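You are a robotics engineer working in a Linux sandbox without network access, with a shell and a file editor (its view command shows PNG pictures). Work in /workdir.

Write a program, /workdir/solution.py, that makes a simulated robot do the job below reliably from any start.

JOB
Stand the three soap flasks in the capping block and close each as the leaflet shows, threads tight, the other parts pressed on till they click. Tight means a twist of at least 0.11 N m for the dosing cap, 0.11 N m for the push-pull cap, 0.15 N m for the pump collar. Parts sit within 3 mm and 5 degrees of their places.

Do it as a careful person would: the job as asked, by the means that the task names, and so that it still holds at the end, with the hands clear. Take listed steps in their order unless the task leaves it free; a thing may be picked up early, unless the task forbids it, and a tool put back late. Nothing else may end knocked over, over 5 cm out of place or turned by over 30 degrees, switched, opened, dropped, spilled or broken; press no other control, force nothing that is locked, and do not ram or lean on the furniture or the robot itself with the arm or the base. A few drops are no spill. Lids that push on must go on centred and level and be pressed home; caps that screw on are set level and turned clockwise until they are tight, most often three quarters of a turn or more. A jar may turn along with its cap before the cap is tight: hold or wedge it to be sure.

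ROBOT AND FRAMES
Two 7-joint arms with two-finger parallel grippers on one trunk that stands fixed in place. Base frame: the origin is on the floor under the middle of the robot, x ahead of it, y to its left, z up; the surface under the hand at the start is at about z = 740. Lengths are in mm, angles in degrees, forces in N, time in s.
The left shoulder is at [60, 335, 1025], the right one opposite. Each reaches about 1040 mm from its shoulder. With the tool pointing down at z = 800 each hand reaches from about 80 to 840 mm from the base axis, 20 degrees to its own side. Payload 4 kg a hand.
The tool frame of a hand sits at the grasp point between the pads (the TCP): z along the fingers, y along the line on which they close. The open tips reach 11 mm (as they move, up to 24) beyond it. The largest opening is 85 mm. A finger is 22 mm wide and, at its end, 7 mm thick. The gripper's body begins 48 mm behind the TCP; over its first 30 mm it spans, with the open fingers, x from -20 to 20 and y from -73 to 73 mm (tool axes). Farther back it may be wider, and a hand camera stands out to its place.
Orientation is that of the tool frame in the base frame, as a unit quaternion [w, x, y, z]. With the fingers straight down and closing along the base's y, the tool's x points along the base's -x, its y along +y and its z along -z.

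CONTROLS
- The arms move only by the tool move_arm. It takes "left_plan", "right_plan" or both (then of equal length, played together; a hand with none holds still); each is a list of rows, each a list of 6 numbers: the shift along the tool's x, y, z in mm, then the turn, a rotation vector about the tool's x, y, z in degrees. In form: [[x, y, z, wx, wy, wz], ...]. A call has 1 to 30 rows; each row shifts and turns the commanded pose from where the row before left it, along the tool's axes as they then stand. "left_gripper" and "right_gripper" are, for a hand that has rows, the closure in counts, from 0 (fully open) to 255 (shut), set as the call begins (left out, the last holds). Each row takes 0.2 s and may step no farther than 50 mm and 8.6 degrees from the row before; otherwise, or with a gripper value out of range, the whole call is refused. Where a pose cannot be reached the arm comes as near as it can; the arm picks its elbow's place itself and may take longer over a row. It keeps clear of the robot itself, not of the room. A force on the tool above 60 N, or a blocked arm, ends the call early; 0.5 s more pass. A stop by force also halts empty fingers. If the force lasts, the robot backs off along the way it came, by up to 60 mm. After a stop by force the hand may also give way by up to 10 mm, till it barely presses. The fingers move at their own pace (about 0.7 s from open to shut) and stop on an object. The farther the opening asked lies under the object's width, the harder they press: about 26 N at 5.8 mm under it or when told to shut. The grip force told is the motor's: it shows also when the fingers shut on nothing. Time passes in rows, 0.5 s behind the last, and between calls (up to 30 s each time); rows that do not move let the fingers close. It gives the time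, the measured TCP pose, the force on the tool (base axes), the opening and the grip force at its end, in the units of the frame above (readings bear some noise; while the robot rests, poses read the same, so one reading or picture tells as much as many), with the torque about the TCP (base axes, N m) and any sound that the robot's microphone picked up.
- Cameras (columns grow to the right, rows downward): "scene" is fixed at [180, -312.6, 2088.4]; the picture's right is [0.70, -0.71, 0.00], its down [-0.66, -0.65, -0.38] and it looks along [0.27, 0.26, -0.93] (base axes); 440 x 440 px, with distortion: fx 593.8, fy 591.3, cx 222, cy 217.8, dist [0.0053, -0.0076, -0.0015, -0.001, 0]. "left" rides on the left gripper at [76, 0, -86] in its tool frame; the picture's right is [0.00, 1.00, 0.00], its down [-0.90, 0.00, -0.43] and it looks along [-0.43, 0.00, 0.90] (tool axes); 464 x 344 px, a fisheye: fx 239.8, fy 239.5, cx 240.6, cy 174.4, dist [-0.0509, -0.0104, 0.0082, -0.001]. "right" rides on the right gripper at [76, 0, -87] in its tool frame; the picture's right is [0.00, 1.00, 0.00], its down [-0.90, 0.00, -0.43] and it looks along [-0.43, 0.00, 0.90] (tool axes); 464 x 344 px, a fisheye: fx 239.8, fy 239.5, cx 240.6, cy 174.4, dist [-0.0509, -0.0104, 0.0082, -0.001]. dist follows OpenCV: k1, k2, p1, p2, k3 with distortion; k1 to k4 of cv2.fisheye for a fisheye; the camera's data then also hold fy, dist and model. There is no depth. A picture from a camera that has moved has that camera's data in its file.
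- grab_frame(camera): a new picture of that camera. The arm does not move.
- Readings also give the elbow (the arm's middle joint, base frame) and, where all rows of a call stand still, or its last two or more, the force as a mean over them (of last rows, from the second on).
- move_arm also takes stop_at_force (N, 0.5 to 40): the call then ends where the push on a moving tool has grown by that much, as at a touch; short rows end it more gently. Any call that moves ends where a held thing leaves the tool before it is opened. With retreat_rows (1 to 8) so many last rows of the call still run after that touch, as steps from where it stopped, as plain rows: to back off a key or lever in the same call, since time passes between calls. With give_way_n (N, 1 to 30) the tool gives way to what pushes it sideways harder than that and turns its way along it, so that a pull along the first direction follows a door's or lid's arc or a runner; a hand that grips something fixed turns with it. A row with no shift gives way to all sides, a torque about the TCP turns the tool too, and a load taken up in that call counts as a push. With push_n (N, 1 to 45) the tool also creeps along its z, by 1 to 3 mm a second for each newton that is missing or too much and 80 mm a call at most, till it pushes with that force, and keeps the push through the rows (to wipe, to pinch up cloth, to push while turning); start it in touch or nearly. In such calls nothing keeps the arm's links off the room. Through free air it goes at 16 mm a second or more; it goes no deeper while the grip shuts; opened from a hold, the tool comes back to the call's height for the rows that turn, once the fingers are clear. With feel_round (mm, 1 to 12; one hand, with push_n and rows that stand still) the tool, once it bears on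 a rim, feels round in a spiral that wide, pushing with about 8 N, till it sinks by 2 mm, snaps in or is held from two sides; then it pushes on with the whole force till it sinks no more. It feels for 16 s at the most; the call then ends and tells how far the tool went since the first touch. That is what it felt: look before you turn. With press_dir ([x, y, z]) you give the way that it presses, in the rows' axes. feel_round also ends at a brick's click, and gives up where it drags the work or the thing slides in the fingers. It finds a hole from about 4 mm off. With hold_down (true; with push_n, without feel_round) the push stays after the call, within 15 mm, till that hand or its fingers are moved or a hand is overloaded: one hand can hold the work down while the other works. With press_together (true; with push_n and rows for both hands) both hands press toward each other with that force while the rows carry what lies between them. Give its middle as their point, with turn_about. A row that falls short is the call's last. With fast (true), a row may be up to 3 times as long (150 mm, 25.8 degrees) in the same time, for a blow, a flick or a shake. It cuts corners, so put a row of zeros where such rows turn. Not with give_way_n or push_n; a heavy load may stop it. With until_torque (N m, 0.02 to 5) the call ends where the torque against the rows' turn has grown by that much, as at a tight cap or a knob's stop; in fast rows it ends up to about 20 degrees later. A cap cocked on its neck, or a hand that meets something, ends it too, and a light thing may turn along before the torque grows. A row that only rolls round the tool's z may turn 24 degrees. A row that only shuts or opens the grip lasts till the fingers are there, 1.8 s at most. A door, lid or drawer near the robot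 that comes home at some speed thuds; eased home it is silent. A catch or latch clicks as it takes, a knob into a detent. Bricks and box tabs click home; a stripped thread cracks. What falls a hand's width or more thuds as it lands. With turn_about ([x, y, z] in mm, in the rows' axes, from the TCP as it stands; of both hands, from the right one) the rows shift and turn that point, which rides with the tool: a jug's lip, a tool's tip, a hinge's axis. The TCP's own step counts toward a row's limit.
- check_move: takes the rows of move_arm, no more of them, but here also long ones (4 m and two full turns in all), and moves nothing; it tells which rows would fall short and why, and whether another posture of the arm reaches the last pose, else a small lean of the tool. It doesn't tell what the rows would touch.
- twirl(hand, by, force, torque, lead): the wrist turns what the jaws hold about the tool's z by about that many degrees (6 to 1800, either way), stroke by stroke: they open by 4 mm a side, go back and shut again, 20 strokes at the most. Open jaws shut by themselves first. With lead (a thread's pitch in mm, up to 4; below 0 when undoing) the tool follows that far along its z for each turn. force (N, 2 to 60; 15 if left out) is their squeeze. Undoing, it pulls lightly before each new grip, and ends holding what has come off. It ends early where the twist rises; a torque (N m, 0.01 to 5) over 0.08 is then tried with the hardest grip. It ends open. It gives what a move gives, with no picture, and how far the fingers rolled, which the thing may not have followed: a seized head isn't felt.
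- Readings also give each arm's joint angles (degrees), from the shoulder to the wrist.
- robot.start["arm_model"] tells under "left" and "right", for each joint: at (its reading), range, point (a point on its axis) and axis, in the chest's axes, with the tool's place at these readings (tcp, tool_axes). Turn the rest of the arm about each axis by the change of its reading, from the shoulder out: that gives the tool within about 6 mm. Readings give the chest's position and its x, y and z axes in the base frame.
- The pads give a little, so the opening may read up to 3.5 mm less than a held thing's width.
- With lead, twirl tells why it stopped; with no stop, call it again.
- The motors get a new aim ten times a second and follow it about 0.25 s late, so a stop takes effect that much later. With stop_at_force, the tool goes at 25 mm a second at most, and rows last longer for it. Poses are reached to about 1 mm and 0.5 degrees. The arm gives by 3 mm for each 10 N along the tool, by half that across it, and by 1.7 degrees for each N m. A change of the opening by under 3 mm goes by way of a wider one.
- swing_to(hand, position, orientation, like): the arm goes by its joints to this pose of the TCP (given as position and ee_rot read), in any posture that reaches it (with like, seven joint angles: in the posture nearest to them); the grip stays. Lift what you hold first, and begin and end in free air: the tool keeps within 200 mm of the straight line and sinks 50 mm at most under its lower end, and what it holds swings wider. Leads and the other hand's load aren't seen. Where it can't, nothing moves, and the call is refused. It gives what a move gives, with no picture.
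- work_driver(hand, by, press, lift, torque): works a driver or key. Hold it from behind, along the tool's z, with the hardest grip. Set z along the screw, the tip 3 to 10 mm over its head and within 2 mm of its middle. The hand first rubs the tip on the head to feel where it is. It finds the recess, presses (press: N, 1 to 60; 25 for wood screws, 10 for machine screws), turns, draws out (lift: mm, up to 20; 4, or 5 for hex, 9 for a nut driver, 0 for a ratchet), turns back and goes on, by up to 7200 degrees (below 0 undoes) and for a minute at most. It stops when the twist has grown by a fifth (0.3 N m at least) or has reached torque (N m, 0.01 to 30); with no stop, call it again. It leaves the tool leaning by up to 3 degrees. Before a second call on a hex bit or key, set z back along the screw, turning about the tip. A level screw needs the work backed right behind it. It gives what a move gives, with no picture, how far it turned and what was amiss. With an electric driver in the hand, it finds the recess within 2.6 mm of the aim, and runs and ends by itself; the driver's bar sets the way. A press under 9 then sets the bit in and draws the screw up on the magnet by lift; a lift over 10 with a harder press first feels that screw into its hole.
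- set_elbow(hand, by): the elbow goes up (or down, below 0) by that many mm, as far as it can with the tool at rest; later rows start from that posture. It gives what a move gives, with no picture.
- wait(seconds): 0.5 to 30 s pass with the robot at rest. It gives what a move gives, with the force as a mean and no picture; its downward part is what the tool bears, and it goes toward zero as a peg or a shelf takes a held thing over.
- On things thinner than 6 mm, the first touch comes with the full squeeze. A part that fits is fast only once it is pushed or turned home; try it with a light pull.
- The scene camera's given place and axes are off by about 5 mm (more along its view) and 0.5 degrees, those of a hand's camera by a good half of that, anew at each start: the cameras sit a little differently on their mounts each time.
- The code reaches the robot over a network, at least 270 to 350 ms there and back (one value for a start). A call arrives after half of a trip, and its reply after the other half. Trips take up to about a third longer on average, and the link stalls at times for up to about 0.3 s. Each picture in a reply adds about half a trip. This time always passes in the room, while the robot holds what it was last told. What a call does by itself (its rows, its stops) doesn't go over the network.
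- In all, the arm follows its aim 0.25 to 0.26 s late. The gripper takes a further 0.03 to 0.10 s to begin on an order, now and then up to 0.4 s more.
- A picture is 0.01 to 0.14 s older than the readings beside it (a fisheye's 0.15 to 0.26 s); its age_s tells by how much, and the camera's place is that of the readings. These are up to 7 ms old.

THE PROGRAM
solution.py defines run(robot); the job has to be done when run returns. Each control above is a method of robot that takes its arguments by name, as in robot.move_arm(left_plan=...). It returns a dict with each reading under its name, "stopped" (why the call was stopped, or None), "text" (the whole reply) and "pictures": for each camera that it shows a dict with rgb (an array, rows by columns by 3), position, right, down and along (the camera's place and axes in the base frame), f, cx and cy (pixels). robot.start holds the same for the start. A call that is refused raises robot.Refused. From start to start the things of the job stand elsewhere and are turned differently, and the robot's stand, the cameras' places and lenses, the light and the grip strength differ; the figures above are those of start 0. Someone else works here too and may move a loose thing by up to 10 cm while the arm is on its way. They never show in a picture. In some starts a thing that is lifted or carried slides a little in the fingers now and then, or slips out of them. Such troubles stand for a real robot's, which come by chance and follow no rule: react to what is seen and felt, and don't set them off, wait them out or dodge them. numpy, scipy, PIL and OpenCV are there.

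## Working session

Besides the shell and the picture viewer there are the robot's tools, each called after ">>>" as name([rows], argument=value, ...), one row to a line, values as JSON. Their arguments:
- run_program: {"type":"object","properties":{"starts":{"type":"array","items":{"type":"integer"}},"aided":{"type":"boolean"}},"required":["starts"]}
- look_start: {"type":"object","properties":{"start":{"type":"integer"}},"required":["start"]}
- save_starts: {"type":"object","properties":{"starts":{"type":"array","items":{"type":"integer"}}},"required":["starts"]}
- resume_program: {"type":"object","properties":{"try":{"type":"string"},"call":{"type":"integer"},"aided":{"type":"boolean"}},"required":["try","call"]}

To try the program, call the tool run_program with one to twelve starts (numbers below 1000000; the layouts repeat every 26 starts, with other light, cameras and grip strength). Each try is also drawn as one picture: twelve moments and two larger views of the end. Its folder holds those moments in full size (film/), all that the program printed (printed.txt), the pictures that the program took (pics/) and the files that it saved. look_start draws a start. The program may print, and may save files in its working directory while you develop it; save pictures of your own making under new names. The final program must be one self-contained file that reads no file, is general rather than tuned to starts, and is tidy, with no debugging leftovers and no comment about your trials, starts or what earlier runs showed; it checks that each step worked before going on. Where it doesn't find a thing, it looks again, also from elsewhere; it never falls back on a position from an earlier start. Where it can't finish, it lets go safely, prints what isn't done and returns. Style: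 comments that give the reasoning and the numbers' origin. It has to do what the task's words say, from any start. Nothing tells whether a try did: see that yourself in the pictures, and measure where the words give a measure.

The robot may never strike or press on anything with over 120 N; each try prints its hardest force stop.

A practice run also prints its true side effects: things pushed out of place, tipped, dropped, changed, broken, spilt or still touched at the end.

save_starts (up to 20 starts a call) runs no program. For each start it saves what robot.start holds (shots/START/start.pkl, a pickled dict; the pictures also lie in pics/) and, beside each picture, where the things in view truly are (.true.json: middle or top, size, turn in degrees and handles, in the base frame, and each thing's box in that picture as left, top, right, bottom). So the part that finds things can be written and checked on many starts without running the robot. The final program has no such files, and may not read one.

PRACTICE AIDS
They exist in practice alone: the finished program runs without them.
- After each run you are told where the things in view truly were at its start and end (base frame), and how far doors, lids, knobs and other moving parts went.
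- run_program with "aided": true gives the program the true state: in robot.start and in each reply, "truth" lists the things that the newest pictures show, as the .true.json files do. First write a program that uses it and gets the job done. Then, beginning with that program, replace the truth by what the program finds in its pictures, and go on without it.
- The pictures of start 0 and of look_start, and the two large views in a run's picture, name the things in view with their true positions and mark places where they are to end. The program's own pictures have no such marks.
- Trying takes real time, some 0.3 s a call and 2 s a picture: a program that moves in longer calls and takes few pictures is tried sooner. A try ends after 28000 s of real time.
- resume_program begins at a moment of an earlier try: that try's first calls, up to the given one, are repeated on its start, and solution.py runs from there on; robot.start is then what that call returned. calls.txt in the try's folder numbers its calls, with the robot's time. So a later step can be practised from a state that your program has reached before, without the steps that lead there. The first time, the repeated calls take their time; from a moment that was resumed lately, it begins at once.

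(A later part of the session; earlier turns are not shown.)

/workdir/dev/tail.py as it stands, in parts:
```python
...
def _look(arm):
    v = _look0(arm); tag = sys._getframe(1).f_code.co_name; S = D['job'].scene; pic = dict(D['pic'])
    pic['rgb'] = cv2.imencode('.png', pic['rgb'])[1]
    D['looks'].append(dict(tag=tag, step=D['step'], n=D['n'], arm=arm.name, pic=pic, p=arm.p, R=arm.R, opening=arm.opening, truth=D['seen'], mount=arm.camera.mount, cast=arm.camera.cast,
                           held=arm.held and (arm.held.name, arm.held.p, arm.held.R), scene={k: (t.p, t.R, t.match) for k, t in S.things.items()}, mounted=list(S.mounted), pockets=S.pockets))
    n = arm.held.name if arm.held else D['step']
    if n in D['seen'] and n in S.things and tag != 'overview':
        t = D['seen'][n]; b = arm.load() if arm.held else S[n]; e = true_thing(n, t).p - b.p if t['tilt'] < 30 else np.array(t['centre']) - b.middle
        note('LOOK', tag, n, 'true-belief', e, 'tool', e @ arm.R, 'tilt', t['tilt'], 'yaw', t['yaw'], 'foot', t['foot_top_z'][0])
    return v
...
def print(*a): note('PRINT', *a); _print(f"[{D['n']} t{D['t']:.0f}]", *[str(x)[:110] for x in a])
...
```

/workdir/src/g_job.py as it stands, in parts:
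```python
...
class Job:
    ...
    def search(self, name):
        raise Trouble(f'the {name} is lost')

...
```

```bash
cd /workdir/runs; grep "LOOK check_load" 021_*/trace.txt | sed 's/021_start//; s/.trace.txt//; s/LOOK check_load//; s/true-belief//' | python -c "
import sys,re,numpy as np
A={}
for l in sys.stdin:
    m=re.findall(r'\[([^\]]*)\]',l);e=np.array(m[1].split(),float);tilt=int(re.search(r'tilt (\d+)',l).group(1));n=re.search(r't\d+ +(.*?)  \[',l).group(1)
    if np.abs(e).max()>1.6 or tilt>1: print(l.strip())
    else: A.setdefault(n,[]).append(e)
for n in A: print(n,len(A[n]),np.mean(A[n],0).round(1),np.std(A[n],0).round(1))
"; grep -h TRACK 021_*/trace.txt | grep -v FIX | python -c "
import sys,re,numpy as np
A={}
for l in sys.stdin:
    m=re.search(r'TRACK (.*?) match (\S+).*\[(.*)\]',l)
    if not m: print(l.strip());continue
    A.setdefault(m.group(1),[]).append([float(m.group(2)),*map(float,m.group(3).split())])
for n in A: a=np.array(A[n]);print(n,len(a),'match',a[:,0].min(),a[:,0].mean().round(2),'err',a[:,1:3].mean(0).round(1),a[:,1:3].std(0).round(1),np.abs(a[:,1:3]).max())
"
```

```text
0:237 t522  pump  [ 2.   0.8 -1. ] tool [ 1.8 -0.8  1.4] tilt 0 yaw -43.0 foot 892.0
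11:209 t482  pump  [ 2.2  1.8 -0.1] tool [2.7 0.3 0.7] tilt 0 yaw -55.0 foot 893.0
12:99 t244  pink flask  [ 0.  -1.7  0.2] tool [ 1.7 -0.  -0.2] tilt 0 yaw -89.0 foot 801.0
15:227 t531  pump  [ 2.4 -0.1  0. ] tool [2.3 0.1 0.5] tilt 0 yaw -58.0 foot 893.0
16:69 t185  green flask  [ 2.2 52.5  0.9] tool [-52.4  -0.5  -3.8] tilt 99 yaw 89.0 foot 833.0
16:110 t286  pink flask  [-0.2  2.3 -0.3] tool [-2.2  0.2  0.3] tilt 1 yaw -90.0 foot 800.0
16:138 t334  insert  [-2.1 -0.6 -0.5] tool [-2.   1.1  0.1] tilt 1 yaw -169.0 foot 893.0
16:326 t751  pump head  [ 1.8 -0.5 -0.3] tool [1.8 0.5 0.3] tilt 0 yaw -90.0 foot 924.0
16:452 t1050  pump head  [0.7 0.1 0.7] tool [ 0.7 -0.1 -0.7] tilt 2 yaw -100.0 foot 925.0
2:79 t204  insert  [-1.7 -0.7  0.2] tool [-1.8  0.2 -0.6] tilt 0 yaw 137.0 foot 893.0
2:198 t488  dust cover  [ 1.6 -1.6  0.3] tool [ 2.2  0.6 -0.3] tilt 0 yaw -44.0 foot 919.0
5:30 t101  blue flask  [0.3 1.7 0.2] tool [-1.7 -0.3 -0.2] tilt 0 yaw -90.0 foot 801.0
5:78 t220  insert  [-3.   0.8 -0.1] tool [-2.9  0.8 -0.5] tilt 0 yaw -112.0 foot 893.0
5:213 t536  pump  [1.8 1.  0.1] tool [2.  0.1 0.3] tilt 0 yaw -82.0 foot 893.0
7:64 t161  green flask  [  0.    1.9 -11.2] tool [-1.9 -0.1 11.2] tilt 0 yaw 90.0 foot 789.0
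7:108 t237  green flask  [-0.3 -2.4 -0.6] tool [2.4 0.3 0.6] tilt 0 yaw 91.0 foot 801.0
7:130 t279  pink flask  [ 0.3 -0.5 -5.6] tool [-1.8 -0.3  5.3] tilt 1 yaw 90.0 foot 795.0
7:206 t451  push-pull cap  [-2.1 -0.   1.4] tool [-1.5  1.1 -1.7] tilt 0 yaw -133.0 foot 893.0
8:225 t504  pump  [ 1.5 -0.8 -1.4] tool [-0.2 -1.7  1.5] tilt 1 yaw -62.0 foot 892.0
blue flask 11 [-0.4 -0.1  0.2] [0.5 0.4 0.5]
green flask 11 [0.5 0.1 0.1] [0.8 0.4 0.4]
pink flask 9 [-0.3 -0.   0.1] [0.4 0.3 0.8]
insert 9 [-0.6  0.1  0.1] [0.7 0.4 0.5]
dosing cap 12 [-0.3 -0.   0. ] [0.6 0.3 0.6]
push-pull cap 11 [-0.2  0.3 -0.1] [0.8 0.3 0.6]
nozzle 12 [ 0.1  0.  -0.1] [0.8 0.4 0.6]
dust cover 11 [ 0.2  0.1 -0.1] [0.8 0.4 0.5]
collar 12 [-0.1  0.3  0.1] [0.5 0.4 0.4]
pump head 14 [-0.1 -0.   0.2] [0.6 0.3 0.5]
pump 7 [ 0.4 -0.1  0.8] [1.1 0.7 0.3]Traceback (most recent call last):
  File "<string>", line 7, in <module>
    A.setdefault(m.group(1),[]).append([float(m.group(2)),*map(float,m.group(3).split())])
                                       ^^^^^^^^^^^^^^^^^^^^^^^^^^^^^^^^^^^^^^^^^^^^^^^^^^
ValueError: could not convert string to float: '-0.7,'
```

```bash
cd /workdir && cat > dev/tr.sh <<'E'
#!/bin/bash
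# tr.sh run start from to
awk -v a=$3 -v b=$4 '$1+0>=a && $1+0<=b' /workdir/runs/$1_start$2/trace.txt | sed 's/stopped in row \([0-9]*\) ([a-z]* hand): /STOP\1 /; s/the force on the tool changed.*/force/; s/  */ /g; s/, / /g; s/true-belief/tb/' | cut -c1-${5:-170}
E
chmod +x dev/tr.sh; dev/tr.sh 021 16 62 72; echo; dev/tr.sh 021 16 352 375 | grep -v "sw r"; echo; dev/tr.sh 021 8 281 288; echo; dev/tr.sh 021 7 59 68; grep -h "LOOK\|PICK" runs/021_start16/trace.txt | tail -19 | cut -c1-150
```

```text
62 t169 . sw l pick<fetch 0 [485.8 349.1 893.3] e [-0.1 -0. 0.3] F [-0.3 0.3 0.1] Tz -0.01 w 47.5 0.0 
63 t173 . mo l pick<fetch 18 [485.9 349.8 823.3] e [-0. 0.7 1.2] F [0.6 0.0 0.2] Tz 0.02 w 47.5 0.0 
64 t175 . mo l set_opening<grip 1 [485.9 349.6 823.4] e [-0. 0.5 1.3] F [-0.1 -0.2 0.1] Tz 0.01 w 33.8 21.9 
65 t176 . mo l rise<pick 5 [485.5 349.5 909.5] e [-0.4 0.4 1.5] F [0.8 0.3 -1.8] Tz 0.01 w 21.8 21.9 
66 t178 . sw l travel<set_on 0 [485.3 349.4 980.5] e [-0.2 -0.1 0.5] F [-2.0 0.5 -1.9] Tz -0.02 w 21.8 22.0 
67 t183 . sw l travel<set_on 0 [611.7 99.8 979.5] e [-0. -0.3 -0.5] F [0.3 -0.2 -1.3] Tz 0.01 w 21.8 21.6 
68 t185 . sw l travel<set_on 0 [607.7 68.7 891.4] e [ -4. -31.4 7.1] F [1.1 -32.6 2.9] Tz -0.21 w 21.2 21.9 
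69 t185 LOOK check_load green flask tb [ 2.2 52.5 0.9] tool [-52.4 -0.5 -3.8] tilt 99 yaw 89.0 foot 833.0
70 t186 . sw l set_on<mount 0 [605.5 69.3 864.0] e [ -6.2 -30.8 0.7] F [0.2 -33.5 -4.3] Tz -0.14 w 20.7 21.7 
71 t189 . mo l set_on<mount 21 [612.4 101.2 849.7] e [ 0.7 1.1 26.4] F [0.2 0.7 0.3] Tz -0.02 w 0.0 15.4 thud STOP9 the held thing left the tool; the commanded pose is no
71 t189 PRINT green flask: the green flask slipped out of the fingers; trying again
71 t189 == MOUNT green flask
71 t189 PICK green flask left lean 0/0 cost 2 open 48 from [485.9 349.1 740. ] tilt 0 to [611.7 100.2 748. ] held [ 0. 0. 82.1]
72 t195 . mo l set_opening<pick 1 [612.5 101.1 850.0] e [ 0.1 -0.1 0.3] F [-0.8 0.3 0.0] Tz -0.01 w 47.9 0.2 

352 t815 . mo r set_on<mount 27 [614.1 13.9 927.8] e [ 1.8 2.2 19.7] F [1.2 -0.4 0.4] Tz 0.0 w 26.2 21.4 STOP23 force
353 t816 . mo r set_on<mount 1 [614.3 13.6 939.1] e [ 0.2 -0.3 -1. ] F [0.7 0.7 -1.7] Tz 0.01 w 26.2 21.8 
353 t816 PRINT pump head: the pump head would not go on; trying again
356 t825 . mo r set_down<put_down 19 [480.2 19.9 777.8] e [ 0.3 -0.1 12.7] F [-0.4 -0.3 -0.3] Tz -0.01 w 26.2 21.2 STOP15 force
357 t826 . mo r set_opening<release 1 [480.2 19.9 777.7] e [ 0. 0. -0.1] F [-0.4 0.7 0.0] Tz -0.01 w 40.0 0.0 
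358 t827 . mo r rise<let_go 2 [480.5 20.2 812.9] e [0.3 0.3 0.1] F [0.5 -0.8 -0.5] Tz 0.0 w 40.0 0.1 
358 t827 == MOUNT pump head
358 t827 PICK pump head right lean 0/0 cost 4 open 40 from [480. 20. 740.] tilt 0 to [610.3 13.8 887. ] held [ 0. 0. 37.6]
359 t829 . mo r set_opening<pick 1 [480.4 20.1 812.4] e [ 0.2 0.2 -0.4] F [-0.7 -0.5 1.1] Tz 0.0 w 40.0 0.0 
361 t830 LOOK pick pump head tb [-3.5 -0.3 0. ] tool [-3.5 0.3 0. ] tilt 0 yaw -92.0 foot 740.0
361 t830 TRACK pump head match 0.57 ('err' array([-0.4 0.5 0. ]))
363 t833 . mo r pick<fetch 5 [476.5 20.5 777.5] e [ 0.4 0.3 -0.1] F [0.4 -0.3 1.2] Tz 0.0 w 40.0 0.1 
364 t835 . mo r set_opening<grip 1 [476.6 20.6 777.9] e [0.5 0.4 0.3] F [0.4 -0.5 0.0] Tz 0.02 w 26.0 22.5 
365 t836 . mo r rise<pick 2 [476.7 20.1 812.0] e [ 0.6 -0.1 0. ] F [0.1 -0.3 -0.3] Tz -0.01 w 26.0 21.5 
368 t841 LOOK check_load pump head tb [ 0.6 0.5 -0.1] tool [ 0.6 -0.5 0.1] tilt 1 yaw -91.0 foot 924.0
370 t849 . mo r set_on<mount 27 [610.9 13.6 908.5] e [ 0.1 -0.2 -0. ] F [-1.1 -1.4 0.4] Tz 0.01 w 26.0 21.2 
371 t850 . mo r set_on<mount 2 [610.6 13.7 940.4] e [-0.2 -0.1 -0.1] F [0.1 -0.9 -0.6] Tz -0.02 w 26.0 21.9 
373 t858 . mo r set_on<mount 27 [612.5 13.6 907.7] e [ 0.1 -0.2 -0.8] F [0.9 0.1 -0.4] Tz 0.01 w 26.0 21.8 
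374 t859 . mo r set_on<mount 2 [612.4 14.0 940.7] e [0. 0.2 0.2] F [0.8 0.8 0.4] Tz 0.03 w 26.0 21.9 

281 t645 LOOK pick pump head tb [ 1.3 -1.2 -0. ] tool [-1.3 1.2 -0.3] tilt 0 yaw 3.0 foot 740.0
281 t645 TRACK pump head match 0.51 ('err' array([-0.3 2.5 0. ]))
281 t645 FIXTRACK pump head
282 t646 . sw r pick<fetch 0 [519.3 -299.4 798.2] e [-0.3 0. -0.6] F [-1.4 -0.4 -0.9] Tz 0.01 w 39.7 0.1 
283 t648 . mo r pick<fetch 5 [519.3 -299.2 778.3] e [-0.3 0.2 -0.8] F [0.0 0.4 -0.6] Tz -0.01 w 39.7 0.0 
284 t650 . mo r set_opening<grip 1 [519.1 -299.1 778.2] e [-0.5 0.3 -0.9] F [0.2 0.4 -0.2] Tz 0.01 w 26.2 39.9 
285 t651 . mo r rise<pick 2 [520.6 -300.1 815.4] e [ 1. -0.7 1.6] F [0.4 -0.2 0.4] Tz 0.01 w 26.2 39.8 
286 t653 . sw r travel<set_on 0 [520.5 -300.4 900.4] e [-0.1 -0.3 0.4] F [-0.9 -0.6 0.0] Tz -0.01 w 26.2 40.0 
287 t659 . sw r travel<set_on 0 [650.2 -66.5 945.4] e [ -7.6 -81.9 -16.9] F [-1.1 0.4 0.9] Tz -0.01 w 0.0 32.1 thud stopped (right hand): the held thing left the tool; th
287 t659 PRINT pump head: the pump head slipped out of the fingers; trying again
287 t659 == MOUNT pump head
287 t659 PICK pump head right lean 12/12 cost 10 open 40 from [ 519.5 -297.5 740. ] tilt 0 to [659.5 15.4 887. ] held [-6.3 0. 38.6]
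288 t661 . mo r set_opening<pick 1 [650.9 -68.0 945.5] e [ 0.7 -1.5 0.1] F [0.5 -0.1 -0.5] Tz 0.01 w 39.9 0.1 

59 t151 . mo l set_opening<grip 1 [519.5 161.7 822.8] e [-0.6 0. 0.7] F [0.1 0.0 1.1] Tz 0.02 w 34.2 22.4 
60 t153 . mo l rise<pick 5 [519.6 161.9 908.6] e [-0.5 0.2 0.6] F [-0.9 0.6 -1.4] Tz 0.03 w 34.2 23.3 
61 t155 . sw l travel<set_on 0 [519.0 161.9 980.5] e [-0.6 0. 0.5] F [-0.5 0.4 -1.8] Tz 0.02 w 34.2 22.8 
62 t160 . sw l travel<set_on 0 [640.1 11.9 979.1] e [ 0.1 -0.1 -0.9] F [-0.3 -0.9 -1.0] Tz 0.0 w 34.2 22.5 
63 t161 . sw l travel<set_on 0 [662.2 -0.1 882.5] e [ 0.3 -0.1 -0.8] F [0.2 -0.4 -2.4] Tz -0.01 w 34.2 22.5 
64 t161 LOOK check_load green flask tb [ 0. 1.9 -11.2] tool [-1.9 -0.1 11.2] tilt 0 yaw 90.0 foot 789.0
65 t163 . sw l set_on<mount 0 [661.1 0.1 862.3] e [-0.8 0.1 -0. ] F [-0.5 -0.5 -1.4] Tz -0.01 w 34.2 22.8 
66 t166 . mo l set_on<mount 21 [661.0 -0.1 844.7] e [-0.9 -0.1 22.4] F [-1.0 -0.4 0.2] Tz -0.02 w 34.2 22.6 STOP12 force
67 t168 . mo l set_on<mount 1 [661.0 -0.0 862.6] e [0. 0.1 0.3] F [-0.4 -0.1 -0.6] Tz -0.03 w 34.2 22.3 
68 t169 . sw l set_on<mount 0 [661.9 -0.2 862.6] e [-1.6 -0.2 0.3] F [-2.7 0.3 -0.4] Tz -0.02 w 34.2 23.1 
319 t740 LOOK pick pump head true-belief [0.2 0.8 0.5] tool [-0.4 -0.7 -0.5] tilt 0 yaw -131.0 foot 750.0
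326 t751 LOOK check_load pump head true-belief [ 1.8 -0.5 -0.3] tool [1.8 0.5 0.3] tilt 0 yaw -90.0 foot 924.0
358 t827 PICK pump head right lean 0/0 cost 4 open 40 from [480.  20. 740.] tilt 0 to [610.3  13.8 887. ] held [ 0.   0.  37.6]
361 t830 LOOK pick pump head true-belief [-3.5 -0.3  0. ] tool [-3.5  0.3  0. ] tilt 0 yaw -92.0 foot 740.0
368 t841 LOOK check_load pump head true-belief [ 0.6  0.5 -0.1] tool [ 0.6 -0.5  0.1] tilt 1 yaw -91.0 foot 924.0
400 t932 PICK pump head right lean 0/0 cost 4 open 40 from [480.  20. 740.] tilt 0 to [610.3  13.8 887. ] held [ 0.   0.  37.6]
403 t934 LOOK pick pump head true-belief [0.5 0.  0. ] tool [ 0.5  0.  -0. ] tilt 0 yaw -90.0 foot 740.0
410 t945 LOOK check_load pump head true-belief [ 0.8 -0.3 -0.4] tool [0.8 0.3 0.4] tilt 0 yaw -90.0 foot 924.0
442 t1036 PICK pump head right lean 0/0 cost 4 open 40 from [480.  20. 740.] tilt 0 to [610.3  13.8 887. ] held [ 0.   0.  37.6]
445 t1039 LOOK pick pump head true-belief [1.5 0.  0. ] tool [1.5 0.  0. ] tilt 0 yaw -90.0 foot 740.0
452 t1050 LOOK check_load pump head true-belief [0.7 0.1 0.7] tool [ 0.7 -0.1 -0.7] tilt 2 yaw -100.0 foot 925.0
484 t1141 PICK pump head right lean 0/0 cost 4 open 40 from [480.  20. 740.] tilt 0 to [610.3  13.8 887. ] held [ 0.   0.  37.6]
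487 t1143 LOOK pick pump head true-belief [1.3 0.2 0. ] tool [ 1.3 -0.2  0. ] tilt 0 yaw -101.0 foot 740.0
487 t1143 PICK pump head right lean 12/12 cost 5 open 40 from [480.6  20.1 740. ] tilt 0 to [610.3  13.8 887. ] held [-6.3  0.  38.6]
490 t1148 LOOK pick pump head true-belief [0.8 0.1 0. ] tool [ 0.7 -0.3  0.2] tilt 0 yaw -101.0 foot 740.0
497 t1159 LOOK check_load pump head true-belief [-0.2  0.2 -0.2] tool [-0.2 -0.2  0.2] tilt 0 yaw -91.0 foot 924.0
529 t1251 PICK pump head right lean 12/12 cost 4 open 40 from [480.  20. 740.] tilt 0 to [610.3  13.8 887. ] held [-6.3  0.  38.6]
532 t1253 LOOK pick pump head true-belief [ 0.5 -0.2  0. ] tool [0.5 0.2 0.1] tilt 0 yaw -91.0 foot 740.0
539 t1264 LOOK check_load pump head true-belief [-0.7  0.5 -0.9] tool [-0.9 -0.5  0.7] tilt 1 yaw -103.0 foot 923.0
```

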